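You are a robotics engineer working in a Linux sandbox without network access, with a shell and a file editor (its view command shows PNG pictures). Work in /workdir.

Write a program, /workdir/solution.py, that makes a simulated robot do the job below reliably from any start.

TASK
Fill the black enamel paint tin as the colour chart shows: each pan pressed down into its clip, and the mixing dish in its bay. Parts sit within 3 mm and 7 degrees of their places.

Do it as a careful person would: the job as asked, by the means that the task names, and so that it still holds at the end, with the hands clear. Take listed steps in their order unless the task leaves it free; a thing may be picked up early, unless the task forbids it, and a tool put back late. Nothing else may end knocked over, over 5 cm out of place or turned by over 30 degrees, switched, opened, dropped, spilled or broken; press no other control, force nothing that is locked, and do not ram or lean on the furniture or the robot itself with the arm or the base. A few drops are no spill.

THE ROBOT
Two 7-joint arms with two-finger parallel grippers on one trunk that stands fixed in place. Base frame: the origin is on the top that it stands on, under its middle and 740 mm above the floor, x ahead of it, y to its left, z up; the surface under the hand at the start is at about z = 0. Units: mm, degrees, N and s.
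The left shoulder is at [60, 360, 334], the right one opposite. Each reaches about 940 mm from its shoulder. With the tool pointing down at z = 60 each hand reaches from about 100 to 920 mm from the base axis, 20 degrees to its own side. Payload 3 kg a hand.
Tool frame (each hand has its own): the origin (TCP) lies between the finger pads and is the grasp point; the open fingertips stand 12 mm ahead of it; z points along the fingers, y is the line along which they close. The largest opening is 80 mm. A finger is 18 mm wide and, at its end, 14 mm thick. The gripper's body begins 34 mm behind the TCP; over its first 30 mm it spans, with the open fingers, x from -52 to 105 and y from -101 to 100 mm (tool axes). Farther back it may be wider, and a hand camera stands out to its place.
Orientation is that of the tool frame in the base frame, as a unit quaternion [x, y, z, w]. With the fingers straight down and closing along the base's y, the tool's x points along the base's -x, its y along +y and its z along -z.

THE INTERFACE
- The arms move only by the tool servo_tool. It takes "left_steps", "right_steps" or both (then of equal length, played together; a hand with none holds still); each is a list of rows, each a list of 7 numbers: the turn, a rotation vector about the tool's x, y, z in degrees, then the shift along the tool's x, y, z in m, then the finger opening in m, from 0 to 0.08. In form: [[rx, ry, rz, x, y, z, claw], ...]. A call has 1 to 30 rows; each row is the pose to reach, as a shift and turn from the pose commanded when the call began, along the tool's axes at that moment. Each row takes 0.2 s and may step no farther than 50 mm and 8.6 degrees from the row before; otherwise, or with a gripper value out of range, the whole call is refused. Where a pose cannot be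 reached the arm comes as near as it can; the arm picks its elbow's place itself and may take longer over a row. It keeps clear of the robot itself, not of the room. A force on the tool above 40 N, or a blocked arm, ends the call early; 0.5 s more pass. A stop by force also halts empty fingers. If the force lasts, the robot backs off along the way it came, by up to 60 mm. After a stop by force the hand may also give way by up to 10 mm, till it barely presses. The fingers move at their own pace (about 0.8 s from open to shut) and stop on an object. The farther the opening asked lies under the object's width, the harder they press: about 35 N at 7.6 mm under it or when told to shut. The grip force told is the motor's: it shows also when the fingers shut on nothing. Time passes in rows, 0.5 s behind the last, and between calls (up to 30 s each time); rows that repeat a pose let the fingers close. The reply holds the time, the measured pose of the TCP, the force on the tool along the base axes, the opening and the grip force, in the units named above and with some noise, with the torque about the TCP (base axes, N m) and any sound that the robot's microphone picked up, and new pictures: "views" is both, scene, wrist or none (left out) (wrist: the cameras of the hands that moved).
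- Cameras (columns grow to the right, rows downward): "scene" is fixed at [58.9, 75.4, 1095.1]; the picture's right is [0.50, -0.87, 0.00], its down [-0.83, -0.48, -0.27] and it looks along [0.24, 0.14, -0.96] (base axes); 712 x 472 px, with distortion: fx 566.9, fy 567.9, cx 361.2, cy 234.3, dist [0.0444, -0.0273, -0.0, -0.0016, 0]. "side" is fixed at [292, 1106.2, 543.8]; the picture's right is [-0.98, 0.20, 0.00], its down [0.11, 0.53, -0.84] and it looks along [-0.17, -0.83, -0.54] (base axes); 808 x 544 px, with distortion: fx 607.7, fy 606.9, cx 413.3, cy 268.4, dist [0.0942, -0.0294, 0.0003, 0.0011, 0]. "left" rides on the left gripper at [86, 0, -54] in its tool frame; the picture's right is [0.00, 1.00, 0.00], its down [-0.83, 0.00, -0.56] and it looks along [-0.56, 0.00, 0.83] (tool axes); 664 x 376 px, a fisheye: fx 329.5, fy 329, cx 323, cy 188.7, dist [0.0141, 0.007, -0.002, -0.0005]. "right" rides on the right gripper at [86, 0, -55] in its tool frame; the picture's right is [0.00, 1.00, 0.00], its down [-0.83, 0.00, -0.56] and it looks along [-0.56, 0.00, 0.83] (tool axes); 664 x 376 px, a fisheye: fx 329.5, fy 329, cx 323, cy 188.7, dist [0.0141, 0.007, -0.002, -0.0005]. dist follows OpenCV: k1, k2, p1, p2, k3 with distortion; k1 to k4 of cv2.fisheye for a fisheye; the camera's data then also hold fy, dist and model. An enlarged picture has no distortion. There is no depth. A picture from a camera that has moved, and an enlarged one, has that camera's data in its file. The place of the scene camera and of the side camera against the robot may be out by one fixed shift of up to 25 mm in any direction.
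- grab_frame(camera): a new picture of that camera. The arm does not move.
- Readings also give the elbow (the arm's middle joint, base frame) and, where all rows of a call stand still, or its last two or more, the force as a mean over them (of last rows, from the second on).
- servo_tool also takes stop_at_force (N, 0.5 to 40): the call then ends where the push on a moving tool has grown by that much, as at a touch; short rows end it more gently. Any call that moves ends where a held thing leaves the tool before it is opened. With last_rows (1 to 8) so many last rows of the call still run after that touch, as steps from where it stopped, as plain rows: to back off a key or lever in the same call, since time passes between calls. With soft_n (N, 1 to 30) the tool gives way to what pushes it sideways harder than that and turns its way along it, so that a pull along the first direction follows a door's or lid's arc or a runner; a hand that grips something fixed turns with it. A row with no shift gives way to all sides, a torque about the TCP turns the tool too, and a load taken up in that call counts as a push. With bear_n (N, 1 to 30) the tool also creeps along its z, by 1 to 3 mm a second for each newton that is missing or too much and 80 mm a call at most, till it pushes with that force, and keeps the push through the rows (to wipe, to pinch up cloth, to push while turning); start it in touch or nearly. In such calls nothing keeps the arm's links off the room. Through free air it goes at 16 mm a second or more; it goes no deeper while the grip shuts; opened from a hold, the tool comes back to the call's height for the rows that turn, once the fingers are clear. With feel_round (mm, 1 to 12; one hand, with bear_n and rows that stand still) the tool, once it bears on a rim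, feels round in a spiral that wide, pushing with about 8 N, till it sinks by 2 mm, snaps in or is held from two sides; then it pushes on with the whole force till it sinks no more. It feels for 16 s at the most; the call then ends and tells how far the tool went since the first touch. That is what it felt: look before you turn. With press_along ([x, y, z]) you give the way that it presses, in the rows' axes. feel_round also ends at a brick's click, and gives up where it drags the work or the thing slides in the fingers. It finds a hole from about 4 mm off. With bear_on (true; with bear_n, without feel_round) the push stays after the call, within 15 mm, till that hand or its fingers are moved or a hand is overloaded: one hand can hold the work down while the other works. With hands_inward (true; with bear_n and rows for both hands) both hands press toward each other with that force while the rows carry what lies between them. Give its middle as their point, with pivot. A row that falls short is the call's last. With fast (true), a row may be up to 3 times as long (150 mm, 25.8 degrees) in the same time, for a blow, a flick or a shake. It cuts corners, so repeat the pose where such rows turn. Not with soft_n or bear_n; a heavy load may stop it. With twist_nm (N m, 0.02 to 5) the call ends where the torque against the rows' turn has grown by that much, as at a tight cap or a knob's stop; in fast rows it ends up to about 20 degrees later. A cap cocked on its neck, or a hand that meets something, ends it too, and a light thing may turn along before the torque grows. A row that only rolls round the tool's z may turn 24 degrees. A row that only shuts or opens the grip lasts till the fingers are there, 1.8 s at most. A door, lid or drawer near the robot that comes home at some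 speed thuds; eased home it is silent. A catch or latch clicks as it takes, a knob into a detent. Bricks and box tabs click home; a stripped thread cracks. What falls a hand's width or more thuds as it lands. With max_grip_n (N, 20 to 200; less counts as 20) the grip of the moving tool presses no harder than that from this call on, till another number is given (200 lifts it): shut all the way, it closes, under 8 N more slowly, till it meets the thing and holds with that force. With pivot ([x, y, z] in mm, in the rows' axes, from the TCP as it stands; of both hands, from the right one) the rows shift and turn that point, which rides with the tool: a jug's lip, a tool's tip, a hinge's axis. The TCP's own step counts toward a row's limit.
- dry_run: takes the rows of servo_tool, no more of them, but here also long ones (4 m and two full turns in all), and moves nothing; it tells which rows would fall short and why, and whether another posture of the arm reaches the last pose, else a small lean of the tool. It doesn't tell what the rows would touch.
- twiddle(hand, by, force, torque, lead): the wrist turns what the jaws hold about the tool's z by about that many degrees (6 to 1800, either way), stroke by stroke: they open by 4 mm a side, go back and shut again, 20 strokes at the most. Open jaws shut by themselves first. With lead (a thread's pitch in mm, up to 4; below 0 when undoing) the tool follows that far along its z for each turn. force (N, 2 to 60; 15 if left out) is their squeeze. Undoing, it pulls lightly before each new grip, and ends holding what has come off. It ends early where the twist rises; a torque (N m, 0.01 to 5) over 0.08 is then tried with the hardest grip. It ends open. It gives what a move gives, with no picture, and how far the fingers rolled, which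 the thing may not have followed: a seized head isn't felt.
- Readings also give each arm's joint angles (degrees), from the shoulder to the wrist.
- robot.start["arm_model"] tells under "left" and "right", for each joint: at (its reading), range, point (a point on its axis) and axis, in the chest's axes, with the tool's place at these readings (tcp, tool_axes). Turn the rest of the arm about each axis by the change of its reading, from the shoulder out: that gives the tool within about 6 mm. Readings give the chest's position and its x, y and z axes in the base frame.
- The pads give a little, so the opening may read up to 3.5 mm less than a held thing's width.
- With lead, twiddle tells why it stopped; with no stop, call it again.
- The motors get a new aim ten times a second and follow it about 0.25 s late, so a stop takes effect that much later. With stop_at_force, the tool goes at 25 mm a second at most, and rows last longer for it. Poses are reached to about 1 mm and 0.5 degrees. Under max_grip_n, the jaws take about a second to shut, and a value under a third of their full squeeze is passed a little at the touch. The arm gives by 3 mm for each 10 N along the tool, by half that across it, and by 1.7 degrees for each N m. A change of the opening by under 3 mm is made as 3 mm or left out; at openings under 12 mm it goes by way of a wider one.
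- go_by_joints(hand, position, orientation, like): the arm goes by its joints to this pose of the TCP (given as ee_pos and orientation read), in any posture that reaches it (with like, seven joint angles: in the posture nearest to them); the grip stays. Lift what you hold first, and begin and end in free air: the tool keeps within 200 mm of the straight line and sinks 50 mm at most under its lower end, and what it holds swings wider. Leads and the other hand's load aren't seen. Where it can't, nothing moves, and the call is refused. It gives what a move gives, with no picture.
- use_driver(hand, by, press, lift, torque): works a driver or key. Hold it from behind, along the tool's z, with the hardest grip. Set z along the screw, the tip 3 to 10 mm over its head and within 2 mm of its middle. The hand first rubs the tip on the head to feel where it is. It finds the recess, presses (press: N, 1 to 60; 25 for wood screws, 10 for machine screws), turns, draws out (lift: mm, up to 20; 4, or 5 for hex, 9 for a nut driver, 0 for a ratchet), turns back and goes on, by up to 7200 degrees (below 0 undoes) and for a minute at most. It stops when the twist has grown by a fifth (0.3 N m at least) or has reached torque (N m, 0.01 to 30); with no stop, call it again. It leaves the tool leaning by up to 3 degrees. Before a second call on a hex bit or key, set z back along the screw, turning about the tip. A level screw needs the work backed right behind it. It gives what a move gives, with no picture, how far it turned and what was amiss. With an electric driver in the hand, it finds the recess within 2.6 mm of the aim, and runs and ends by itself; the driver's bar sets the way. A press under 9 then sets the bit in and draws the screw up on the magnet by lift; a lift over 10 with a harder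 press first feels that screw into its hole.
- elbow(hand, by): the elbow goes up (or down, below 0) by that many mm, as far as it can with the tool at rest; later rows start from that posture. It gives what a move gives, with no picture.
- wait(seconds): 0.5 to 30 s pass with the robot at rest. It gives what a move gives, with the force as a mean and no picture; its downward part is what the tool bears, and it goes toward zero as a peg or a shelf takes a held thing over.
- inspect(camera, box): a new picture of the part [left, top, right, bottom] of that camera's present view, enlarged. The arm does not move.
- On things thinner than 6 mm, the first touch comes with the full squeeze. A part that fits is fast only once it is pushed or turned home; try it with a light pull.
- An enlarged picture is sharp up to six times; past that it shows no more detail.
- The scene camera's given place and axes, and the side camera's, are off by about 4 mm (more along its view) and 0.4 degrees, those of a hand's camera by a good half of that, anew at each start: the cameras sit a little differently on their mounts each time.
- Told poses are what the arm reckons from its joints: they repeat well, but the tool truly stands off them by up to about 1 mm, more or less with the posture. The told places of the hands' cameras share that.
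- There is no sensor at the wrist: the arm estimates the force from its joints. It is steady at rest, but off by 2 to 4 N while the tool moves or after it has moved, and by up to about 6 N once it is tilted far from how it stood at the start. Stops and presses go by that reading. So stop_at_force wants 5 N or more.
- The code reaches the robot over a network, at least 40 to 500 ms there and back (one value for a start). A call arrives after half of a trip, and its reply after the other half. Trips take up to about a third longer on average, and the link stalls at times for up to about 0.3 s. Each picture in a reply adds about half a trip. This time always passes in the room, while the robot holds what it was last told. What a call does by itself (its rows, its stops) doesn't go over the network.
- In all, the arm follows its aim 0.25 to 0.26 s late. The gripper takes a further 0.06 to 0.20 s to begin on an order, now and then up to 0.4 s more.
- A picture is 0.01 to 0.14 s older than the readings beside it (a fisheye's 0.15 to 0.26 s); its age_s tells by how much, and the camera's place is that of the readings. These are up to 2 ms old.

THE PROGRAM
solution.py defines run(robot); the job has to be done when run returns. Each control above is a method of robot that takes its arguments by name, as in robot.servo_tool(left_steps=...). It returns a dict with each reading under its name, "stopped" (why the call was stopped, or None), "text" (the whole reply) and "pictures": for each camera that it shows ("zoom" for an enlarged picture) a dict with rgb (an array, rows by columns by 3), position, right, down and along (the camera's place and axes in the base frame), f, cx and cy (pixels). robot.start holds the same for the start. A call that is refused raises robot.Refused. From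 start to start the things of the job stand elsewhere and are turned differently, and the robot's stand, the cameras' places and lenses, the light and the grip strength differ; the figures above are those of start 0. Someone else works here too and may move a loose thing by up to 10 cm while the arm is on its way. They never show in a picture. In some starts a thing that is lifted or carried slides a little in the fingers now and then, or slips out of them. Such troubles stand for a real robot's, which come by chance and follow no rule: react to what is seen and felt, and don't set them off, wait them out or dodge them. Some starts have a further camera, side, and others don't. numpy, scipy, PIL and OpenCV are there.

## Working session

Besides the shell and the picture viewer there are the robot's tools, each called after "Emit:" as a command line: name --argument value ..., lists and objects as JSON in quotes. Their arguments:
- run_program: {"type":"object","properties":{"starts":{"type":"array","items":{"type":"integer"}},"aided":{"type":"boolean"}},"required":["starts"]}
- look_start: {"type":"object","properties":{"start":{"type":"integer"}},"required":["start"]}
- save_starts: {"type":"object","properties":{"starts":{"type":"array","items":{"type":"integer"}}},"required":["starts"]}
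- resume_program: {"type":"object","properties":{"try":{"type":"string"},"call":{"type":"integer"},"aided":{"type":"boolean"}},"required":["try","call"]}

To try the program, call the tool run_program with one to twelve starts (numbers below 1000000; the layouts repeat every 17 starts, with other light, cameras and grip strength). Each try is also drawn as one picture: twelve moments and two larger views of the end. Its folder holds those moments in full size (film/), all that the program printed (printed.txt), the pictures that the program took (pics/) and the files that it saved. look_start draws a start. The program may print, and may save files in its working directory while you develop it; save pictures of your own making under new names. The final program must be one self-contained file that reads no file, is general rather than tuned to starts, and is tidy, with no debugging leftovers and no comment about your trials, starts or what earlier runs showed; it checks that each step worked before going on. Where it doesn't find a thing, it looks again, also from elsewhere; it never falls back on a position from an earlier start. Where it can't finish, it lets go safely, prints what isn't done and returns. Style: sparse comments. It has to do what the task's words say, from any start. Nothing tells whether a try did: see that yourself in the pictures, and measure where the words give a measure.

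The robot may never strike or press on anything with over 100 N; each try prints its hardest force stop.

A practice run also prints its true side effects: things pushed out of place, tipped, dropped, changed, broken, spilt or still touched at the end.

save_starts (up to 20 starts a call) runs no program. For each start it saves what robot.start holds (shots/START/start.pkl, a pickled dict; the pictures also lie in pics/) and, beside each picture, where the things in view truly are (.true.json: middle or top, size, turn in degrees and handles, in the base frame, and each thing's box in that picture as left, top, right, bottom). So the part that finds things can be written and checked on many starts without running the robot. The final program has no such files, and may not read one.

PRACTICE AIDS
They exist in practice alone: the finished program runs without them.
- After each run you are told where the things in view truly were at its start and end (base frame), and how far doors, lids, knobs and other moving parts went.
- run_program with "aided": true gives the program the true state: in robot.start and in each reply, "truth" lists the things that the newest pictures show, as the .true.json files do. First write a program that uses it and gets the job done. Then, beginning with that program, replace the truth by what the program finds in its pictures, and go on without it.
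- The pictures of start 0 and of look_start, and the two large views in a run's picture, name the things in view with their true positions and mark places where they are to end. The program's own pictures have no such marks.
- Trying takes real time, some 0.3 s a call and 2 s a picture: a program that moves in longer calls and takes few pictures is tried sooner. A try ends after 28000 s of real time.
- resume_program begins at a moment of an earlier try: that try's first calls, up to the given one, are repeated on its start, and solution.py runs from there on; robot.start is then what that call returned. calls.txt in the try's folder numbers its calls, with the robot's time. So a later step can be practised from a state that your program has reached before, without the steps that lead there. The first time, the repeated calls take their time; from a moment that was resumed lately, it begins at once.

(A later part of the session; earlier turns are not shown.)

Emit:
run_program --starts '[29,19,45,31,17,23,24,26,33,21,22,25]'

```text
start 29: the program ran to its end; ended at 914 s after 584 calls; force stops 0; side effects: none; picture: runs/018_start29/film.png
truly, at the start (base frame, mm): black enamel paint tin middle [279.0, 264.0, 11.0], turned -84.0 degrees; lemon watercolour pan middle [171.0, 358.0, 6.0], turned -160.0 degrees; orange watercolour pan middle [225.0, 457.0, 12.0], turned -15.0 degrees; scarlet watercolour pan middle [76.0, -63.0, 6.0], turned 154.0 degrees; rose watercolour pan middle [78.0, 637.0, 6.0], turned 52.0 degrees; violet watercolour pan middle [482.0, 70.0, 6.0], turned 24.0 degrees; cobalt watercolour pan middle [346.0, -173.0, 6.0], turned -91.0 degrees; sky watercolour pan middle [197.0, -164.0, 6.0], turned -10.0 degrees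; teal watercolour pan middle [389.0, 556.0, 6.0], turned -2.0 degrees; lime watercolour pan middle [238.0, 556.0, 12.0], turned -35.0 degrees; ochre watercolour pan middle [321.0, 464.0, 12.0], turned -13.0 degrees; sienna watercolour pan middle [293.0, 691.0, 6.0], turned 100.0 degrees; maroon watercolour pan middle [526.0, 87.0, 6.0], turned 178.0 degrees; grey watercolour pan middle [374.0, 628.0, 6.0], turned 171.0 degrees; black watercolour pan middle [275.0, -199.0, 6.0], turned -78.0 degrees; white watercolour pan middle [298.0, -4.0, 12.0], turned -124.0 degrees
truly, at the end (base frame, mm): black enamel paint tin middle [278.0, 264.0, 11.0], turned -83.0 degrees; lemon watercolour pan middle [171.0, 358.0, 6.0], turned -160.0 degrees; orange watercolour pan middle [293.0, 353.0, 14.0], turned -83.0 degrees; scarlet watercolour pan middle [296.0, 330.0, 14.0], turned 97.0 degrees; rose watercolour pan middle [298.0, 308.0, 14.0], turned -83.0 degrees; violet watercolour pan middle [301.0, 286.0, 14.0], turned 97.0 degrees; cobalt watercolour pan middle [303.0, 263.0, 14.0], turned 97.0 degrees; sky watercolour pan middle [306.0, 241.0, 14.0], turned 97.0 degrees; teal watercolour pan middle [309.0, 219.0, 14.0], turned -83.0 degrees; lime watercolour pan middle [241.0, 370.0, 14.0], turned -83.0 degrees; forest watercolour pan middle [243.0, 347.0, 14.0], turned 97.0 degrees; ochre watercolour pan middle [246.0, 325.0, 14.0], turned -83.0 degrees; sienna watercolour pan middle [248.0, 302.0, 14.0], turned -83.0 degrees; maroon watercolour pan middle [251.0, 279.0, 14.0], turned -83.0 degrees; grey watercolour pan middle [254.0, 257.0, 14.0], turned 97.0 degrees; black watercolour pan middle [256.0, 235.0, 14.0], turned 97.0 degrees
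Not in the tin: lemon

start 19: the program ran to its end; ended at 1065 s after 632 calls; force stops 0; side effects: none; picture: runs/018_start19/film.png
truly, at the start (base frame, mm): black enamel paint tin middle [273.0, 160.0, 11.0], turned -89.0 degrees; lemon watercolour pan middle [401.0, 548.0, 6.0], turned 1.0 degrees; orange watercolour pan middle [76.0, 468.0, 6.0], turned -76.0 degrees; scarlet watercolour pan middle [263.0, -131.0, 12.0], turned 26.0 degrees; rose watercolour pan middle [236.0, 499.0, 12.0], turned -103.0 degrees; violet watercolour pan middle [84.0, 104.0, 6.0], turned -73.0 degrees; cobalt watercolour pan middle [288.0, -55.0, 12.0], turned 151.0 degrees; sky watercolour pan middle [246.0, -24.0, 12.0], turned -95.0 degrees; teal watercolour pan middle [158.0, 102.0, 6.0], turned 9.0 degrees; lime watercolour pan middle [409.0, 342.0, 6.0], turned -137.0 degrees; forest watercolour pan middle [79.0, 36.0, 6.0], turned 87.0 degrees; ochre watercolour pan middle [113.0, 237.0, 6.0], turned -6.0 degrees; sienna watercolour pan middle [408.0, 400.0, 6.0], turned -10.0 degrees; maroon watercolour pan middle [180.0, -224.0, 6.0], turned -166.0 degrees; grey watercolour pan middle [305.0, 568.0, 6.0], turned -79.0 degrees; black watercolour pan middle [85.0, -49.0, 6.0], turned -37.0 degrees
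truly, at the end (base frame, mm): black enamel paint tin middle [274.0, 160.0, 11.0], turned -89.0 degrees; lemon watercolour pan middle [297.0, 269.0, 14.0], turned -89.0 degrees; orange watercolour pan middle [297.0, 246.0, 14.0], turned 91.0 degrees; scarlet watercolour pan middle [297.0, 224.0, 14.0], turned 91.0 degrees; rose watercolour pan middle [298.0, 201.0, 14.0], turned 91.0 degrees; violet watercolour pan middle [298.0, 178.0, 14.0], turned -89.0 degrees; cobalt watercolour pan middle [299.0, 156.0, 14.0], turned 91.0 degrees; sky watercolour pan middle [299.0, 133.0, 14.0], turned -89.0 degrees; teal watercolour pan middle [299.0, 111.0, 14.0], turned -89.0 degrees; lime watercolour pan middle [247.0, 268.0, 14.0], turned -89.0 degrees; forest watercolour pan middle [247.0, 245.0, 14.0], turned 91.0 degrees; ochre watercolour pan middle [247.0, 222.0, 14.0], turned -89.0 degrees; sienna watercolour pan middle [248.0, 200.0, 14.0], turned -89.0 degrees; maroon watercolour pan middle [248.0, 177.0, 14.0], turned 91.0 degrees; grey watercolour pan middle [249.0, 155.0, 14.0], turned -89.0 degrees; black watercolour pan middle [249.0, 133.0, 14.0], turned -89.0 degrees
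The tin is filled as the chart shows.

start 45: the program ran to its end; ended at 827 s after 549 calls; force stops 1, the hardest at 46 N; side effects: none; picture: runs/018_start45/film.png
truly, at the start (base frame, mm): black enamel paint tin middle [295.0, 62.0, 11.0], turned -92.0 degrees; lemon watercolour pan middle [139.0, 433.0, 6.0], turned -9.0 degrees; orange watercolour pan middle [466.0, 318.0, 6.0], turned -41.0 degrees; scarlet watercolour pan middle [344.0, -287.0, 12.0], turned -18.0 degrees; rose watercolour pan middle [387.0, 304.0, 6.0], turned 131.0 degrees; violet watercolour pan middle [442.0, -172.0, 6.0], turned 31.0 degrees; cobalt watercolour pan middle [249.0, -221.0, 12.0], turned 28.0 degrees; sky watercolour pan middle [300.0, -367.0, 6.0], turned 139.0 degrees; teal watercolour pan middle [247.0, 323.0, 12.0], turned -13.0 degrees; lime watercolour pan middle [269.0, 477.0, 6.0], turned 129.0 degrees; forest watercolour pan middle [181.0, 110.0, 6.0], turned 122.0 degrees; ochre watercolour pan middle [279.0, 248.0, 12.0], turned -94.0 degrees; sienna watercolour pan middle [78.0, 141.0, 6.0], turned 118.0 degrees; maroon watercolour pan middle [453.0, -107.0, 6.0], turned 78.0 degrees; grey watercolour pan middle [391.0, 249.0, 6.0], turned 150.0 degrees; black watercolour pan middle [225.0, -406.0, 6.0], turned -5.0 degrees
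truly, at the end (base frame, mm): black enamel paint tin middle [295.0, 62.0, 11.0], turned -92.0 degrees; lemon watercolour pan middle [139.0, 433.0, 6.0], turned -9.0 degrees; orange watercolour pan middle [324.0, 147.0, 14.0], turned -92.0 degrees; scarlet watercolour pan middle [323.0, 124.0, 14.0], turned -92.0 degrees; rose watercolour pan middle [322.0, 102.0, 14.0], turned 88.0 degrees; violet watercolour pan middle [321.0, 79.0, 14.0], turned 88.0 degrees; cobalt watercolour pan middle [320.0, 56.0, 14.0], turned 88.0 degrees; sky watercolour pan middle [319.0, 34.0, 14.0], turned 88.0 degrees; teal watercolour pan middle [319.0, 12.0, 14.0], turned -92.0 degrees; lime watercolour pan middle [275.0, 171.0, 14.0], turned 88.0 degrees; forest watercolour pan middle [274.0, 149.0, 14.0], turned 88.0 degrees; ochre watercolour pan middle [273.0, 127.0, 14.0], turned -92.0 degrees; sienna watercolour pan middle [272.0, 104.0, 14.0], turned 88.0 degrees; maroon watercolour pan middle [271.0, 81.0, 14.0], turned 88.0 degrees; grey watercolour pan middle [270.0, 58.0, 14.0], turned 88.0 degrees; black watercolour pan middle [269.0, 36.0, 14.0], turned -92.0 degrees
Not in the tin: lemon

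start 31: the program ran to its end; ended at 1009 s after 603 calls; force stops 1, the hardest at 40 N; side effects: none; picture: runs/018_start31/film.png
truly, at the start (base frame, mm): black enamel paint tin middle [292.0, 357.0, 11.0], turned -78.0 degrees; lemon watercolour pan middle [164.0, 286.0, 6.0], turned 176.0 degrees; orange watercolour pan middle [393.0, 590.0, 6.0], turned -109.0 degrees; scarlet watercolour pan middle [444.0, 129.0, 6.0], turned 1.0 degrees; rose watercolour pan middle [394.0, 541.0, 6.0], turned -81.0 degrees; violet watercolour pan middle [574.0, 79.0, 6.0], turned -54.0 degrees; cobalt watercolour pan middle [277.0, -37.0, 6.0], turned -8.0 degrees; sky watercolour pan middle [326.0, 31.0, 12.0], turned -112.0 degrees; teal watercolour pan middle [353.0, 763.0, 6.0], turned 18.0 degrees; lime watercolour pan middle [130.0, 544.0, 6.0], turned -82.0 degrees; forest watercolour pan middle [336.0, 177.0, 12.0], turned 75.0 degrees; ochre watercolour pan middle [431.0, 648.0, 6.0], turned 140.0 degrees; sienna watercolour pan middle [322.0, 632.0, 12.0], turned -164.0 degrees; maroon watercolour pan middle [246.0, 163.0, 12.0], turned -101.0 degrees; grey watercolour pan middle [22.0, 696.0, 6.0], turned -84.0 degrees; black watercolour pan middle [401.0, -50.0, 6.0], turned -123.0 degrees
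truly, at the end (base frame, mm): black enamel paint tin middle [292.0, 358.0, 11.0], turned -78.0 degrees; lemon watercolour pan middle [293.0, 469.0, 15.0], turned 102.0 degrees; orange watercolour pan middle [297.0, 447.0, 14.0], turned -78.0 degrees; scarlet watercolour pan middle [302.0, 425.0, 14.0], turned -78.0 degrees; rose watercolour pan middle [307.0, 403.0, 14.0], turned 102.0 degrees; violet watercolour pan middle [312.0, 381.0, 14.0], turned -78.0 degrees; cobalt watercolour pan middle [317.0, 360.0, 14.0], turned 102.0 degrees; sky watercolour pan middle [322.0, 337.0, 14.0], turned -78.0 degrees; teal watercolour pan middle [327.0, 315.0, 14.0], turned 102.0 degrees; lime watercolour pan middle [244.0, 458.0, 14.0], turned -78.0 degrees; forest watercolour pan middle [248.0, 437.0, 14.0], turned -78.0 degrees; ochre watercolour pan middle [253.0, 415.0, 14.0], turned -78.0 degrees; sienna watercolour pan middle [258.0, 393.0, 14.0], turned -78.0 degrees; maroon watercolour pan middle [263.0, 370.0, 14.0], turned 102.0 degrees; grey watercolour pan middle [268.0, 349.0, 14.0], turned 102.0 degrees; black watercolour pan middle [273.0, 327.0, 14.0], turned -78.0 degrees
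The tin is filled as the chart shows.

start 17: the program ran to its end; ended at 917 s after 554 calls; force stops 1, the hardest at 40 N; side effects: none; picture: runs/018_start17/film.png
truly, at the start (base frame, mm): black enamel paint tin middle [301.0, 264.0, 11.0], turned -97.0 degrees; lemon watercolour pan middle [371.0, 437.0, 6.0], turned -129.0 degrees; orange watercolour pan middle [387.0, 541.0, 6.0], turned 117.0 degrees; scarlet watercolour pan middle [348.0, 63.0, 12.0], turned -91.0 degrees; rose watercolour pan middle [382.0, 592.0, 6.0], turned -86.0 degrees; violet watercolour pan middle [226.0, -80.0, 12.0], turned -26.0 degrees; cobalt watercolour pan middle [174.0, -173.0, 6.0], turned -64.0 degrees; sky watercolour pan middle [448.0, 95.0, 6.0], turned -129.0 degrees; teal watercolour pan middle [108.0, 605.0, 6.0], turned -154.0 degrees; lime watercolour pan middle [236.0, 562.0, 12.0], turned -33.0 degrees; forest watercolour pan middle [537.0, -60.0, 6.0], turned -81.0 degrees; ochre watercolour pan middle [258.0, 679.0, 6.0], turned 36.0 degrees; sienna watercolour pan middle [422.0, 441.0, 6.0], turned -78.0 degrees; maroon watercolour pan middle [83.0, -21.0, 6.0], turned -144.0 degrees; grey watercolour pan middle [229.0, 507.0, 12.0], turned -160.0 degrees; black watercolour pan middle [270.0, -196.0, 6.0], turned -174.0 degrees
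truly, at the end (base frame, mm): black enamel paint tin middle [301.0, 264.0, 11.0], turned -97.0 degrees; lemon watercolour pan middle [340.0, 368.0, 14.0], turned -97.0 degrees; orange watercolour pan middle [337.0, 346.0, 14.0], turned 83.0 degrees; scarlet watercolour pan middle [334.0, 324.0, 14.0], turned -97.0 degrees; rose watercolour pan middle [331.0, 301.0, 14.0], turned 83.0 degrees; violet watercolour pan middle [329.0, 279.0, 14.0], turned 83.0 degrees; cobalt watercolour pan middle [326.0, 257.0, 14.0], turned -97.0 degrees; sky watercolour pan middle [323.0, 235.0, 14.0], turned -97.0 degrees; teal watercolour pan middle [320.0, 212.0, 14.0], turned 83.0 degrees; lime watercolour pan middle [290.0, 374.0, 14.0], turned 83.0 degrees; forest watercolour pan middle [287.0, 353.0, 14.0], turned -97.0 degrees; ochre watercolour pan middle [285.0, 330.0, 14.0], turned 83.0 degrees; sienna watercolour pan middle [282.0, 307.0, 14.0], turned 83.0 degrees; maroon watercolour pan middle [279.0, 285.0, 14.0], turned 83.0 degrees; grey watercolour pan middle [276.0, 263.0, 14.0], turned 83.0 degrees; black watercolour pan middle [273.0, 241.0, 14.0], turned 83.0 degrees
The tin is filled as the chart shows.

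start 23: the program ran to its end; ended at 736 s after 525 calls; force stops 1, the hardest at 40 N; side effects: none; picture: runs/018_start23/film.png
truly, at the start (base frame, mm): black enamel paint tin middle [300.0, 202.0, 11.0], turned 165.0 degrees; lemon watercolour pan middle [406.0, 563.0, 6.0], turned 149.0 degrees; orange watercolour pan middle [419.0, 501.0, 6.0], turned 90.0 degrees; scarlet watercolour pan middle [283.0, -100.0, 12.0], turned 1.0 degrees; rose watercolour pan middle [339.0, 548.0, 6.0], turned -84.0 degrees; violet watercolour pan middle [252.0, -155.0, 12.0], turned 35.0 degrees; cobalt watercolour pan middle [361.0, -269.0, 6.0], turned -171.0 degrees; sky watercolour pan middle [158.0, -244.0, 6.0], turned -176.0 degrees; teal watercolour pan middle [249.0, 563.0, 6.0], turned 5.0 degrees; lime watercolour pan middle [121.0, 519.0, 6.0], turned 52.0 degrees; forest watercolour pan middle [181.0, -101.0, 6.0], turned 177.0 degrees; ochre watercolour pan middle [291.0, 500.0, 12.0], turned -165.0 degrees; sienna watercolour pan middle [419.0, 387.0, 6.0], turned -124.0 degrees; maroon watercolour pan middle [95.0, -145.0, 6.0], turned -156.0 degrees; grey watercolour pan middle [477.0, 303.0, 6.0], turned 20.0 degrees; black watercolour pan middle [467.0, 57.0, 6.0], turned 66.0 degrees
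truly, at the end (base frame, mm): black enamel paint tin middle [301.0, 203.0, 11.0], turned 165.0 degrees; lemon watercolour pan middle [399.0, 151.0, 14.0], turned 165.0 degrees; orange watercolour pan middle [377.0, 157.0, 14.0], turned -15.0 degrees; scarlet watercolour pan middle [355.0, 162.0, 14.0], turned -15.0 degrees; rose watercolour pan middle [333.0, 168.0, 14.0], turned 165.0 degrees; violet watercolour pan middle [313.0, 174.0, 14.0], turned 165.0 degrees; cobalt watercolour pan middle [290.0, 179.0, 14.0], turned 165.0 degrees; sky watercolour pan middle [269.0, 185.0, 14.0], turned 165.0 degrees; teal watercolour pan middle [246.0, 191.0, 14.0], turned 165.0 degrees; lime watercolour pan middle [412.0, 200.0, 14.0], turned -15.0 degrees; forest watercolour pan middle [391.0, 205.0, 14.0], turned 165.0 degrees; ochre watercolour pan middle [368.0, 211.0, 14.0], turned 165.0 degrees; sienna watercolour pan middle [347.0, 216.0, 14.0], turned 165.0 degrees; maroon watercolour pan middle [325.0, 222.0, 14.0], turned 165.0 degrees; grey watercolour pan middle [304.0, 228.0, 14.0], turned -15.0 degrees; black watercolour pan middle [282.0, 233.0, 14.0], turned 165.0 degrees
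The tin is filled as the chart shows.

start 24: the program ran to its end; ended at 831 s after 539 calls; force stops 0; side effects: none; picture: runs/018_start24/film.png
truly, at the start (base frame, mm): black enamel paint tin middle [214.0, -3.0, 11.0], turned 9.0 degrees; lemon watercolour pan middle [368.0, 274.0, 6.0], turned 128.0 degrees; orange watercolour pan middle [241.0, 410.0, 12.0], turned -83.0 degrees; scarlet watercolour pan middle [436.0, -53.0, 6.0], turned 173.0 degrees; rose watercolour pan middle [296.0, 286.0, 12.0], turned -118.0 degrees; violet watercolour pan middle [425.0, 10.0, 6.0], turned -39.0 degrees; cobalt watercolour pan middle [269.0, -127.0, 12.0], turned 122.0 degrees; sky watercolour pan middle [46.0, -152.0, 6.0], turned 24.0 degrees; teal watercolour pan middle [368.0, 375.0, 6.0], turned 72.0 degrees; lime watercolour pan middle [354.0, 199.0, 6.0], turned 86.0 degrees; forest watercolour pan middle [400.0, -334.0, 6.0], turned -7.0 degrees; ochre watercolour pan middle [390.0, 87.0, 6.0], turned 145.0 degrees; sienna watercolour pan middle [383.0, 148.0, 6.0], turned 90.0 degrees; maroon watercolour pan middle [172.0, -119.0, 6.0], turned -91.0 degrees; grey watercolour pan middle [296.0, 382.0, 12.0], turned -159.0 degrees; black watercolour pan middle [381.0, -184.0, 12.0], turned -113.0 degrees
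truly, at the end (base frame, mm): black enamel paint tin middle [213.0, -2.0, 11.0], turned 9.0 degrees; lemon watercolour pan middle [103.0, 5.0, 14.0], turned -171.0 degrees; orange watercolour pan middle [125.0, 9.0, 14.0], turned -171.0 degrees; scarlet watercolour pan middle [147.0, 12.0, 14.0], turned 9.0 degrees; rose watercolour pan middle [169.0, 16.0, 14.0], turned 9.0 degrees; violet watercolour pan middle [191.0, 19.0, 14.0], turned 9.0 degrees; cobalt watercolour pan middle [213.0, 23.0, 14.0], turned -171.0 degrees; sky watercolour pan middle [235.0, 27.0, 14.0], turned 9.0 degrees; teal watercolour pan middle [257.0, 30.0, 14.0], turned 9.0 degrees; lime watercolour pan middle [110.0, -45.0, 14.0], turned -171.0 degrees; forest watercolour pan middle [133.0, -41.0, 14.0], turned 9.0 degrees; ochre watercolour pan middle [155.0, -37.0, 14.0], turned 9.0 degrees; sienna watercolour pan middle [177.0, -34.0, 14.0], turned 9.0 degrees; maroon watercolour pan middle [200.0, -30.0, 14.0], turned 9.0 degrees; grey watercolour pan middle [221.0, -26.0, 14.0], turned -171.0 degrees; black watercolour pan middle [243.0, -23.0, 14.0], turned -171.0 degrees
The tin is filled as the chart shows.

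start 26: the program ran to its end; ended at 841 s after 553 calls; force stops 0; side effects: none; picture: runs/018_start26/film.png
truly, at the start (base frame, mm): black enamel paint tin middle [309.0, 264.0, 11.0], turned -91.0 degrees; lemon watercolour pan middle [294.0, 507.0, 12.0], turned 6.0 degrees; orange watercolour pan middle [269.0, 679.0, 6.0], turned 164.0 degrees; scarlet watercolour pan middle [229.0, 29.0, 12.0], turned 82.0 degrees; rose watercolour pan middle [191.0, 218.0, 6.0], turned -121.0 degrees; violet watercolour pan middle [100.0, 106.0, 6.0], turned 95.0 degrees; cobalt watercolour pan middle [315.0, -1.0, 12.0], turned -153.0 degrees; sky watercolour pan middle [93.0, 8.0, 6.0], turned 28.0 degrees; teal watercolour pan middle [380.0, 515.0, 6.0], turned -33.0 degrees; lime watercolour pan middle [375.0, 447.0, 6.0], turned 13.0 degrees; forest watercolour pan middle [473.0, 66.0, 6.0], turned 29.0 degrees; ochre watercolour pan middle [480.0, 658.0, 6.0], turned -85.0 degrees; sienna watercolour pan middle [211.0, 523.0, 12.0], turned -15.0 degrees; maroon watercolour pan middle [400.0, -25.0, 12.0], turned 56.0 degrees; grey watercolour pan middle [298.0, 598.0, 12.0], turned 16.0 degrees; black watercolour pan middle [230.0, -24.0, 12.0], turned 169.0 degrees
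truly, at the end (base frame, mm): black enamel paint tin middle [310.0, 265.0, 11.0], turned -91.0 degrees; lemon watercolour pan middle [337.0, 373.0, 14.0], turned 89.0 degrees; orange watercolour pan middle [336.0, 351.0, 14.0], turned 89.0 degrees; scarlet watercolour pan middle [336.0, 329.0, 14.0], turned 89.0 degrees; rose watercolour pan middle [336.0, 306.0, 14.0], turned -91.0 degrees; violet watercolour pan middle [336.0, 283.0, 14.0], turned 89.0 degrees; cobalt watercolour pan middle [335.0, 261.0, 14.0], turned 89.0 degrees; sky watercolour pan middle [335.0, 238.0, 14.0], turned -91.0 degrees; teal watercolour pan middle [335.0, 216.0, 14.0], turned -91.0 degrees; lime watercolour pan middle [286.0, 373.0, 14.0], turned 89.0 degrees; forest watercolour pan middle [286.0, 351.0, 14.0], turned 89.0 degrees; ochre watercolour pan middle [286.0, 329.0, 14.0], turned -91.0 degrees; sienna watercolour pan middle [286.0, 306.0, 14.0], turned -91.0 degrees; maroon watercolour pan middle [285.0, 284.0, 14.0], turned 89.0 degrees; grey watercolour pan middle [285.0, 261.0, 14.0], turned -91.0 degrees; black watercolour pan middle [285.0, 239.0, 14.0], turned -91.0 degrees
The tin is filled as the chart shows.

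start 33: the program ran to its end; ended at 887 s after 523 calls; force stops 0; side effects: none; picture: runs/018_start33/film.png
truly, at the start (base frame, mm): black enamel paint tin middle [361.0, 123.0, 11.0], turned -3.0 degrees; lemon watercolour pan middle [217.0, 337.0, 12.0], turned -116.0 degrees; orange watercolour pan middle [330.0, 586.0, 6.0], turned 25.0 degrees; scarlet watercolour pan middle [270.0, -178.0, 12.0], turned 7.0 degrees; rose watercolour pan middle [472.0, 387.0, 6.0], turned 9.0 degrees; violet watercolour pan middle [409.0, -261.0, 6.0], turned -46.0 degrees; cobalt watercolour pan middle [350.0, -299.0, 6.0], turned -147.0 degrees; sky watercolour pan middle [459.0, -36.0, 6.0], turned 71.0 degrees; teal watercolour pan middle [371.0, 357.0, 6.0], turned 101.0 degrees; lime watercolour pan middle [261.0, 384.0, 12.0], turned -121.0 degrees; forest watercolour pan middle [101.0, -194.0, 6.0], turned -144.0 degrees; ochre watercolour pan middle [396.0, 494.0, 6.0], turned 121.0 degrees; sienna watercolour pan middle [253.0, 545.0, 6.0], turned -105.0 degrees; maroon watercolour pan middle [103.0, 56.0, 6.0], turned -158.0 degrees; grey watercolour pan middle [229.0, 492.0, 6.0], turned 116.0 degrees; black watercolour pan middle [268.0, -104.0, 12.0], turned -3.0 degrees
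truly, at the end (base frame, mm): black enamel paint tin middle [361.0, 123.0, 11.0], turned -3.0 degrees; lemon watercolour pan middle [255.0, 153.0, 14.0], turned 177.0 degrees; orange watercolour pan middle [277.0, 152.0, 14.0], turned 177.0 degrees; scarlet watercolour pan middle [300.0, 151.0, 14.0], turned -3.0 degrees; rose watercolour pan middle [322.0, 150.0, 14.0], turned -3.0 degrees; violet watercolour pan middle [344.0, 149.0, 14.0], turned 177.0 degrees; cobalt watercolour pan middle [366.0, 148.0, 14.0], turned 177.0 degrees; sky watercolour pan middle [390.0, 147.0, 14.0], turned 177.0 degrees; teal watercolour pan middle [411.0, 146.0, 14.0], turned 177.0 degrees; lime watercolour pan middle [251.0, 103.0, 14.0], turned 177.0 degrees; forest watercolour pan middle [274.0, 102.0, 14.0], turned 177.0 degrees; ochre watercolour pan middle [297.0, 101.0, 14.0], turned 177.0 degrees; sienna watercolour pan middle [319.0, 100.0, 14.0], turned 177.0 degrees; maroon watercolour pan middle [342.0, 99.0, 14.0], turned 177.0 degrees; grey watercolour pan middle [364.0, 98.0, 14.0], turned -3.0 degrees; black watercolour pan middle [386.0, 97.0, 14.0], turned -3.0 degrees
The tin is filled as the chart shows.

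start 21: the program ran to its end; ended at 747 s after 551 calls; force stops 0; side effects: none; picture: runs/018_start21/film.png
truly, at the start (base frame, mm): black enamel paint tin middle [363.0, 17.0, 11.0], turned 7.0 degrees; lemon watercolour pan middle [477.0, 325.0, 6.0], turned 1.0 degrees; orange watercolour pan middle [110.0, 222.0, 6.0], turned -52.0 degrees; scarlet watercolour pan middle [310.0, -278.0, 12.0], turned 83.0 degrees; rose watercolour pan middle [397.0, 467.0, 6.0], turned 24.0 degrees; violet watercolour pan middle [369.0, -392.0, 6.0], turned 174.0 degrees; cobalt watercolour pan middle [243.0, -180.0, 12.0], turned -93.0 degrees; sky watercolour pan middle [469.0, -130.0, 6.0], turned -107.0 degrees; teal watercolour pan middle [317.0, 238.0, 12.0], turned -179.0 degrees; lime watercolour pan middle [264.0, 344.0, 12.0], turned -45.0 degrees; forest watercolour pan middle [178.0, -153.0, 6.0], turned 6.0 degrees; ochre watercolour pan middle [423.0, 312.0, 6.0], turned -150.0 degrees; sienna watercolour pan middle [410.0, 387.0, 6.0], turned -40.0 degrees; maroon watercolour pan middle [319.0, -229.0, 12.0], turned 17.0 degrees; grey watercolour pan middle [250.0, 492.0, 6.0], turned 81.0 degrees; black watercolour pan middle [147.0, 145.0, 6.0], turned -111.0 degrees
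truly, at the end (base frame, mm): black enamel paint tin middle [362.0, 18.0, 11.0], turned 6.0 degrees; lemon watercolour pan middle [252.0, 30.0, 14.0], turned 6.0 degrees; orange watercolour pan middle [274.0, 33.0, 14.0], turned 6.0 degrees; scarlet watercolour pan middle [297.0, 35.0, 14.0], turned -174.0 degrees; rose watercolour pan middle [319.0, 38.0, 14.0], turned -174.0 degrees; violet watercolour pan middle [342.0, 41.0, 14.0], turned -174.0 degrees; cobalt watercolour pan middle [364.0, 43.0, 14.0], turned 6.0 degrees; sky watercolour pan middle [386.0, 46.0, 14.0], turned 6.0 degrees; teal watercolour pan middle [409.0, 48.0, 14.0], turned -174.0 degrees; lime watercolour pan middle [258.0, -19.0, 14.0], turned 6.0 degrees; forest watercolour pan middle [280.0, -17.0, 14.0], turned 6.0 degrees; ochre watercolour pan middle [303.0, -14.0, 14.0], turned -174.0 degrees; sienna watercolour pan middle [324.0, -12.0, 14.0], turned 6.0 degrees; maroon watercolour pan middle [347.0, -9.0, 14.0], turned 6.0 degrees; grey watercolour pan middle [369.0, -7.0, 14.0], turned -174.0 degrees; black watercolour pan middle [391.0, -4.0, 14.0], turned -174.0 degrees
The tin is filled as the chart shows.

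start 22: the program ran to its end; ended at 720 s after 523 calls; force stops 0; side effects: none; picture: runs/018_start22/film.png
truly, at the start (base frame, mm): black enamel paint tin middle [307.0, 157.0, 11.0], turned -85.0 degrees; lemon watercolour pan middle [460.0, 550.0, 6.0], turned 39.0 degrees; orange watercolour pan middle [169.0, 29.0, 6.0], turned 165.0 degrees; scarlet watercolour pan middle [25.0, -151.0, 6.0], turned -169.0 degrees; rose watercolour pan middle [404.0, 591.0, 6.0], turned 164.0 degrees; violet watercolour pan middle [297.0, -129.0, 12.0], turned 177.0 degrees; cobalt watercolour pan middle [288.0, -29.0, 12.0], turned 144.0 degrees; sky watercolour pan middle [221.0, -271.0, 6.0], turned -91.0 degrees; teal watercolour pan middle [180.0, 543.0, 6.0], turned -143.0 degrees; lime watercolour pan middle [435.0, 368.0, 6.0], turned 114.0 degrees; forest watercolour pan middle [467.0, -22.0, 6.0], turned 158.0 degrees; ochre watercolour pan middle [448.0, 425.0, 6.0], turned 40.0 degrees; sienna watercolour pan middle [330.0, 353.0, 12.0], turned 160.0 degrees; maroon watercolour pan middle [475.0, -232.0, 6.0], turned -44.0 degrees; grey watercolour pan middle [185.0, 314.0, 6.0], turned 167.0 degrees; black watercolour pan middle [177.0, -226.0, 6.0], turned -78.0 degrees
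truly, at the end (base frame, mm): black enamel paint tin middle [307.0, 158.0, 11.0], turned -85.0 degrees; lemon watercolour pan middle [322.0, 268.0, 14.0], turned -85.0 degrees; orange watercolour pan middle [324.0, 246.0, 14.0], turned 95.0 degrees; scarlet watercolour pan middle [326.0, 223.0, 14.0], turned 95.0 degrees; rose watercolour pan middle [328.0, 201.0, 14.0], turned -85.0 degrees; violet watercolour pan middle [330.0, 179.0, 14.0], turned 95.0 degrees; cobalt watercolour pan middle [332.0, 156.0, 14.0], turned 95.0 degrees; sky watercolour pan middle [334.0, 133.0, 14.0], turned 95.0 degrees; teal watercolour pan middle [336.0, 111.0, 14.0], turned 95.0 degrees; lime watercolour pan middle [272.0, 264.0, 14.0], turned 95.0 degrees; forest watercolour pan middle [274.0, 240.0, 14.0], turned -85.0 degrees; ochre watercolour pan middle [276.0, 219.0, 14.0], turned 95.0 degrees; sienna watercolour pan middle [278.0, 196.0, 14.0], turned 95.0 degrees; maroon watercolour pan middle [280.0, 173.0, 14.0], turned -85.0 degrees; grey watercolour pan middle [282.0, 152.0, 14.0], turned 95.0 degrees; black watercolour pan middle [284.0, 128.0, 14.0], turned 95.0 degrees
The tin is filled as the chart shows.

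start 25: the program ran to its end; ended at 841 s after 585 calls; force stops 1, the hardest at 40 N; side effects: none; picture: runs/018_start25/film.png
truly, at the start (base frame, mm): black enamel paint tin middle [270.0, 160.0, 11.0], turned -90.0 degrees; lemon watercolour pan middle [307.0, 476.0, 12.0], turned 116.0 degrees; orange watercolour pan middle [406.0, 406.0, 6.0], turned -41.0 degrees; scarlet watercolour pan middle [273.0, -153.0, 12.0], turned 125.0 degrees; rose watercolour pan middle [180.0, 508.0, 6.0], turned -122.0 degrees; violet watercolour pan middle [428.0, -256.0, 6.0], turned -67.0 degrees; cobalt watercolour pan middle [168.0, -232.0, 6.0], turned 180.0 degrees; sky watercolour pan middle [116.0, 0.0, 6.0], turned 132.0 degrees; teal watercolour pan middle [378.0, 461.0, 6.0], turned -166.0 degrees; lime watercolour pan middle [381.0, 552.0, 6.0], turned 11.0 degrees; forest watercolour pan middle [375.0, -108.0, 12.0], turned -167.0 degrees; ochre watercolour pan middle [74.0, 212.0, 6.0], turned -126.0 degrees; sienna watercolour pan middle [254.0, 576.0, 6.0], turned 26.0 degrees; maroon watercolour pan middle [136.0, 87.0, 6.0], turned 179.0 degrees; grey watercolour pan middle [405.0, 332.0, 6.0], turned -144.0 degrees; black watercolour pan middle [306.0, -94.0, 12.0], turned -41.0 degrees
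truly, at the end (base frame, mm): black enamel paint tin middle [270.0, 161.0, 11.0], turned -90.0 degrees; lemon watercolour pan middle [295.0, 269.0, 14.0], turned -90.0 degrees; orange watercolour pan middle [295.0, 247.0, 14.0], turned 90.0 degrees; scarlet watercolour pan middle [295.0, 224.0, 14.0], turned -90.0 degrees; rose watercolour pan middle [295.0, 201.0, 14.0], turned 90.0 degrees; violet watercolour pan middle [295.0, 179.0, 14.0], turned -90.0 degrees; cobalt watercolour pan middle [295.0, 156.0, 14.0], turned 90.0 degrees; sky watercolour pan middle [295.0, 134.0, 14.0], turned 90.0 degrees; teal watercolour pan middle [295.0, 112.0, 14.0], turned 90.0 degrees; lime watercolour pan middle [245.0, 269.0, 14.0], turned -90.0 degrees; forest watercolour pan middle [245.0, 246.0, 14.0], turned -90.0 degrees; ochre watercolour pan middle [245.0, 225.0, 14.0], turned -90.0 degrees; sienna watercolour pan middle [245.0, 202.0, 14.0], turned 90.0 degrees; maroon watercolour pan middle [245.0, 179.0, 14.0], turned -90.0 degrees; grey watercolour pan middle [245.0, 157.0, 14.0], turned -90.0 degrees; black watercolour pan middle [245.0, 134.0, 14.0], turned -90.0 degrees
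The tin is filled as the chart shows.
```

```bash
cd /workdir; for s in 29 45 19 31 17 23 24 26 33 21 22 25; do echo "--- $s"; grep -n -E "TROUBLE|SLID|no route|no view|== (stage|slide|press)|passed its limit" runs/018_start$s/log.txt | grep -v ":dry" | cut -c1-170 | head -30; done
```

```text
--- 29
308:held 2.25 0.72 0.2 SLID
339:held -2.0 0.73 0.57 SLID
348:held 2.5 0.81 0.54 SLID
380:held -2.0 0.66 0.46 SLID
516:== stage 9 right Grasp(spin=0, lean=-20, shift=-4, depth=5.2) 21 [ 36.2 231.6   0. ] [160. 150.   0.]
571:== slide 0 right Touch(spin=310, lean=40, roll=-12, shift=0.0) 31 [171.7 356.5  -0. ] [185. 283.  -0.]
579:TROUBLE the pan was not under the fingers
587:== slide 0 right Touch(spin=310, lean=40, roll=-12, shift=0.0) 46 [171.1 357.6   0. ] [184. 284.   0.]
594:TROUBLE the pan was not under the fingers
602:== slide 0 left Touch(spin=10, lean=40, roll=12, shift=0.0) 55 [170.9 358.    0. ] [196. 287.   0.]
614:TROUBLE the pan was not under the fingers
624:== slide 0 right Touch(spin=310, lean=40, roll=-12, shift=0.0) 90 [171.9 356.9   0. ] [185. 283.   0.]
632:TROUBLE the pan was not under the fingers
640:== slide 0 left Touch(spin=10, lean=40, roll=12, shift=0.0) 67 [171.4 358.    0. ] [197. 288.   0.]
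650:TROUBLE the pan was not under the fingers
--- 45
168:held 0.75 0.66 0.26 SLID
432:== stage 12 left Grasp(spin=270, lean=0, shift=0, depth=5.2) 4 [ 453.1 -106.7    0. ] [ 440. -130.    0.]
465:held 0.75 0.69 0.42 SLID
482:== slide 14 left Touch(spin=270, lean=40, roll=12, shift=0.0) 27 [ 224.8 -405.7    0. ] [ 228. -376.    0.]
523:    591.9 l [269.7  36.5  28.2] w 29.3 q 9 26 40 147 -52 30 -174 F [-0.3, 0.6, 1.1] stopped in row 8 (left hand): the force on the tool passed its limit at 46 N (the 
529:== stage 0 left Grasp(spin=255, lean=55, shift=4, depth=5.2) 46 [137.3 433.9  -0. ] [280. 310.   0.]
541:TROUBLE the hand did not get to the part
549:== stage 0 left Grasp(spin=255, lean=55, shift=4, depth=5.2) 60 [137.6 433.7   0. ] [280. 310.   0.]
557:TROUBLE the hand did not get to the part
565:== stage 0 left Grasp(spin=255, lean=55, shift=4, depth=5.2) 106 [137.4 433.4   0. ] [280. 310.   0.]
573:TROUBLE the hand did not get to the part
607:TROUBLE the part does not go in
--- 19
77:TROUBLE the part is not where it was
211:held 1.25 0.41 0.02 SLID
302:held 1.25 0.71 0.22 SLID
362:held 3.0 0.51 -0.04 SLID
394:held 1.25 0.71 0.31 SLID
437:== stage 0 left Grasp(spin=90, lean=0, shift=0, depth=5.2) 7 [401.8 548.2   0. ] [400. 410.   0.]
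474:held 1.25 0.62 0.34 SLID
491:== stage 9 right Grasp(spin=270, lean=40, shift=0, depth=5.2) 16 [77.5 34.8  0. ] [140. 150.   0.]
541:== slide 10 right Touch(spin=160, lean=40, roll=12, shift=0.0) 21 [112.3 237.3   0. ] [124. 228.   0.]
560:== stage 10 right Grasp(spin=270, lean=-20, shift=0, depth=5.2) 5 [125.1 228.8   0. ] [140. 210.   0.]
603:held 1.75 0.6 0.1 SLID
674:held 0.75 0.34 0.2 SLID
687:TROUBLE the part is not down in its place
695:== stage 16 right Grasp(spin=0, lean=0, shift=0, depth=5.2) 5 [273.8  61.8   8. ] [140.  70.   0.]
723:TROUBLE the part is not where it was
--- 31
90:held 0.75 0.21 0.0 SLID
125:held 1.25 0.29 0.16 SLID
159:held 1.25 0.51 0.09 SLID
223:held 2.25 0.61 0.01 SLID
256:held 2.0 0.56 0.01 SLID
298:TROUBLE there is no way to get there
395:held 2.75 0.53 -0.04 SLID
409:    575.8 l [327.1 317.2  35.1] w 15.8 q -26 14 39 161 -61 41 -4 F [2.2, 0.5, 0.5] stopped in row 1 (left hand): the force on the tool passed its limit at 40 N (the r
593:held 2.5 0.75 0.13 SLID
611:== slide 0 right Touch(spin=190, lean=40, roll=12, shift=0.0) 22 [164.3 287.1   0. ] [177. 279.   0.]
630:== stage 0 right Grasp(spin=0, lean=-20, shift=0, depth=5.2) 11 [175.6 278.9  -0. ] [180. 270.   0.]
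--- 17
147:held -0.75 0.63 0.21 SLID
243:held 1.5 0.4 0.16 SLID
280:held -1.25 0.61 0.4 SLID
400:held 0.75 0.6 0.25 SLID
433:held 1.25 0.6 0.37 SLID
447:    618.2 l [277.3 263.1  35.5] w 16.0 q 0 15 35 162 -62 50 0 F [-0.8, 0.7, -1.9] stopped in row 2 (left hand): the force on the tool passed its limit at 40 N (the re
465:held 1.5 0.66 0.39 SLID
510:== slide 6 left Touch(spin=195, lean=0, roll=0, shift=0.0) 3 [448.7  95.3   0. ] [454.  81.   0.]
544:held -0.75 0.59 0.43 SLID
561:== stage 14 left Grasp(spin=270, lean=-10, shift=0, depth=5.2) 3 [ 269.6 -195.7    0. ] [280.  10.   0.]
613:== stage 16 right Grasp(spin=90, lean=0, shift=0, depth=5.2) 8 [374.9 -25.6   4.8] [280.  10.   0.]
--- 23
313:held 3.25 0.58 -0.0 SLID
403:held 2.5 0.72 0.25 SLID
434:held 1.25 0.38 0.06 SLID
466:held -2.5 0.65 0.36 SLID
483:== stage 7 left Grasp(spin=90, lean=20, shift=0, depth=5.2) 12 [248.4 562.6   0. ] [280. 390.   0.]
502:    580.7 l [279.4 390.2  26.9] w 18.1 q 87 43 -67 165 71 49 -52 F [-1.1, -0.1, 0.3] stopped in row 16 (left hand): the force on the tool passed its limit at 40 N (th
525:held -1.25 0.39 0.2 SLID
542:== stage 15 left Grasp(spin=90, lean=10, shift=-4, depth=5.2) 7 [ 444.7 -123.5    0. ] [460.  50.   0.]
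--- 24
115:held 0.75 0.51 0.4 SLID
437:held -1.0 0.49 0.27 SLID
483:== stage 9 left Grasp(spin=90, lean=-10, shift=0, depth=5.2) 3 [ 399.6 -334.1    0. ] [ 280. -190.    0.]
530:== stage 12 left Grasp(spin=90, lean=0, shift=0, depth=5.2) 1 [ 171.7 -119.     0. ] [ 140. -150.    0.]
577:== stage 16 left Grasp(spin=90, lean=-20, shift=-12, depth=5.2) 13 [ 272.5 -384.9    1.9] [ 300. -190.    0.]
584:TROUBLE the part is not where it was
589:== stage 16 left Grasp(spin=90, lean=-10, shift=-24, depth=5.2) 13 [ 273.3 -383.6    0.4] [ 300. -190.    0.]
593:TROUBLE the part is not where it was
598:== stage 16 left Grasp(spin=270, lean=30, shift=0, depth=5.2) 14 [ 273.1 -383.7   -0.6] [ 300. -190.    0.]
--- 26
150:held -0.75 0.61 0.22 SLID
315:TROUBLE there is no room for the fingers
330:TROUBLE there is no room for the fingers
387:held 0.75 0.57 0.46 SLID
537:held -2.75 0.33 0.22 SLID
549:TROUBLE the part does not go in
579:held 3.25 0.54 -0.08 SLID
629:TROUBLE the part is not where it was
639:TROUBLE the part is not where it was
--- 33
112:held -1.0 0.58 0.23 SLID
144:held 0.75 0.53 0.38 SLID
232:held 0.75 0.3 0.14 SLID
453:== stage 0 right Grasp(spin=90, lean=-20, shift=0, depth=5.2) 6 [216.6 336.5   6. ] [160. 190.   0.]
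503:== stage 4 left Grasp(spin=90, lean=0, shift=0, depth=5.2) 2 [ 407.8 -261.     0. ] [280. -70.   0.]
554:== slide 5 left Touch(spin=60, lean=40, roll=0, shift=0.0) 14 [ 348.7 -299.2    0. ] [ 355. -286.    0.]
--- 21
87:held 0.75 0.63 0.38 SLID
148:held -0.75 0.56 0.35 SLID
209:held 0.75 0.69 0.39 SLID
460:TROUBLE there is no room for the fingers
481:held -2.0 0.71 0.47 SLID
513:TROUBLE there is no room for the fingers
526:TROUBLE there is no room for the fingers
532:== stage 4 left Grasp(spin=90, lean=-20, shift=0, depth=5.2) 8 [ 366.8 -391.4    0. ] [ 300. -170.    0.]
581:== stage 15 left Grasp(spin=90, lean=-10, shift=0, depth=5.2) 5 [ 230.5 -259.9    6. ] [ 300. -170.    0.]
634:TROUBLE the part is not where it was
--- 22
133:TROUBLE there is no room for the fingers
157:held -1.0 0.31 0.11 SLID
312:held 2.75 0.24 -0.06 SLID
374:held 3.25 0.75 0.01 SLID
463:held 3.5 0.7 0.2 SLID
537:== stage 3 left Grasp(spin=270, lean=-10, shift=0, depth=5.2) 5 [406.4 589.3   0. ] [420. 390.   0.]
596:TROUBLE the left hand was stopped: stopped in row 6 (left hand): the force on the tool changed by as much as was asked; the commanded pose now lies on the row's line,
--- 25
88:held -0.75 0.76 0.48 SLID
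209:held 0.75 0.63 0.38 SLID
300:held 3.25 0.41 -0.17 SLID
399:held 2.25 0.72 0.06 SLID
461:TROUBLE there is no room for the fingers
469:== slide 3 left Touch(spin=345, lean=40, roll=0, shift=0.0) 17 [180.5 507.7   0. ] [168. 516.   0.]
515:== stage 8 left Grasp(spin=90, lean=0, shift=0, depth=5.2) 4 [380.6 553.4   0. ] [380. 550.   0.]
564:== stage 10 right Grasp(spin=270, lean=30, shift=4, depth=5.2) 15 [ 73.2 212.5   0. ] [140. 210.   0.]
610:    742.7 r [244.3 222.9  29.1] w 29.0 q 61 38 11 123 8 0 -29 F [0.7, -1.9, 3.2] stopped in row 8 (right hand): the force on the tool passed its limit at 40 N (the re
616:== stage 15 left Grasp(spin=90, lean=0, shift=0, depth=5.2) 2 [ 339.4 -227.8    0. ] [300. -70.   0.]
```

```bash
cd /workdir && sed -n '571,580p;602,615p' runs/018_start29/log.txt | cut -c1-420; echo; sed -n '529,542p' runs/018_start45/log.txt | cut -c1-520
```

```text
== slide 0 right Touch(spin=310, lean=40, roll=-12, shift=0.0) 31 [171.7 356.5  -0. ] [185. 283.  -0.]
    689.6 r [243.7 346.3  73.5] w 80.0 q 40 66 51 76 -54 62 -86 F [-0.5, -0.2, -0.4]  
    693.3 r [380.7 394.4 196.9] w 80.0 q 39 55 35 72 6 37 24 F [-1.8, 2.2, -1.0]  
    695.1 r [217.1 381.9  70. ] w 80.0 q 52 55 27 87 35 26 69 F [-0.9, 2.4, -0.9]  
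picture 101 right zoom
sight [171.7 356.5  -0. ] [171.27 358.06   0.64] 20.2 20 0.76
    696.8 r [206.2 395.7  51.6] w 80.0 q 55 59 26 83 34 26 70 F [-0.4, 0.0, 0.1]  
    700.6 r [205.9 395.6  35.4] w 80.0 q 55 61 26 81 34 25 69 F [-0.9, 1.2, 0.1]  
TROUBLE the pan was not under the fingers
    702.2 r [207.8 393.   53. ] w 80.0 q 54 58 26 83 34 26 70 F [0.2, 1.9, -1.3]  
== slide 0 left Touch(spin=10, lean=40, roll=12, shift=0.0) 55 [170.9 358.    0. ] [196. 287.   0.]
    730.5 l [367.4 359.7 642. ] w 80.0 q 0 -34 0 104 0 110 -44 F [1.0, 2.2, -0.5]  
    732.5 r [473.4 165.6 365.1] w 80.0 q 43 19 5 89 13 70 44 F [-0.1, 1.5, -0.7]  
    735.3 r [ 366.6 -360.5  641.8] w 80.0 q 0 -35 0 105 0 109 -44 F [-0.8, 1.6, 0.6]  
    738.4 l [345.5 194.  239.1] w 80.0 q 42 9 -35 134 37 105 -41 F [-0.5, 1.2, -3.4]  
    740.5 l [231.3 279.1  69.7] w 80.0 q 89 50 -76 163 73 97 -37 F [-1.8, 1.2, -2.4]  
    741.6 l [216.7 332.8  70.7] w 80.0 q 93 60 -81 169 75 97 -36 F [-0.8, 1.1, -2.3]  
picture 107 left zoom
sight [170.9 358.    0. ] [170.51 357.79  -0.11] 20.5 20 0.77
dry  the arm would meet the robot's body; short by 3.0 mm and 0.0 degrees; no clear posture reaches the last pose from here; it does with the tool turned by [-9.0, 12.0, -2.0] degrees about the base axes)
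    743.1 l [206.1 321.1  51.2] w 80.0 q 93 58 -75 170 81 95 -36 F [-1.8, 1.7, -2.4]  
    747.1 l [206.7 321.   35.6] w 80.0 q 90 59 -70 169 84 94 -37 F [-1.9, -0.1, -2.2]  
TROUBLE the pan was not under the fingers
    748.7 l [208.3 323.7  53.2] w 80.0 q 93 59 -76 170 80 95 -36 F [-0.7, 0.6, -3.7]  

== stage 0 left Grasp(spin=255, lean=55, shift=4, depth=5.2) 46 [137.3 433.9  -0. ] [280. 310.   0.]
    599.3 l [270.   30.3  69.3] w 39.2 q 2 18 50 149 -40 33 -183 F [1.0, 0.2, 1.2]  
    602.8 l [339.9 275.8  65.5] w 39.2 q 0 12 20 151 -16 52 -138 F [0.3, -1.5, 2.8]  
    604.6 l [282.4 393.3 117.5] w 39.2 q -2 5 -10 152 7 73 -92 F [1.7, 1.2, -0.8]  
    606.1 l [195.9 389.  164.5] w 39.2 q -18 0 -27 163 22 89 -64 F [2.5, 0.7, -2.7]  
    607.6 l [199.3 490.2  75.9] w 39.2 q 6 21 -53 155 28 72 -46 F [2.5, -0.7, -1.4]  
    608.8 l [150.  463.1  50.1] w 39.2 q 18 35 -59 161 42 72 -27 F [1.6, 0.7, -0.8]  
picture 102 left zoom
sight [137.3 433.9  -0. ] [138.95 431.41  -0.34] 170.7 20 0.81
    610.4 l [143.1 441.3  35.2] w 39.2 q 17 36 -54 163 47 69 -29 F [1.9, 1.1, -1.1]  
    612.6 l [142.8 441.5  23.2] w 39.2 q 14 38 -50 161 49 68 -30 F [0.6, -0.5, 0.3]  
there [0.73 3.17 2.03]
TROUBLE the hand did not get to the part
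    614.1 l [143.6 444.1  39.3] w 39.2 q 17 35 -55 163 46 69 -28 F [0.9, -1.1, -1.1]  
```

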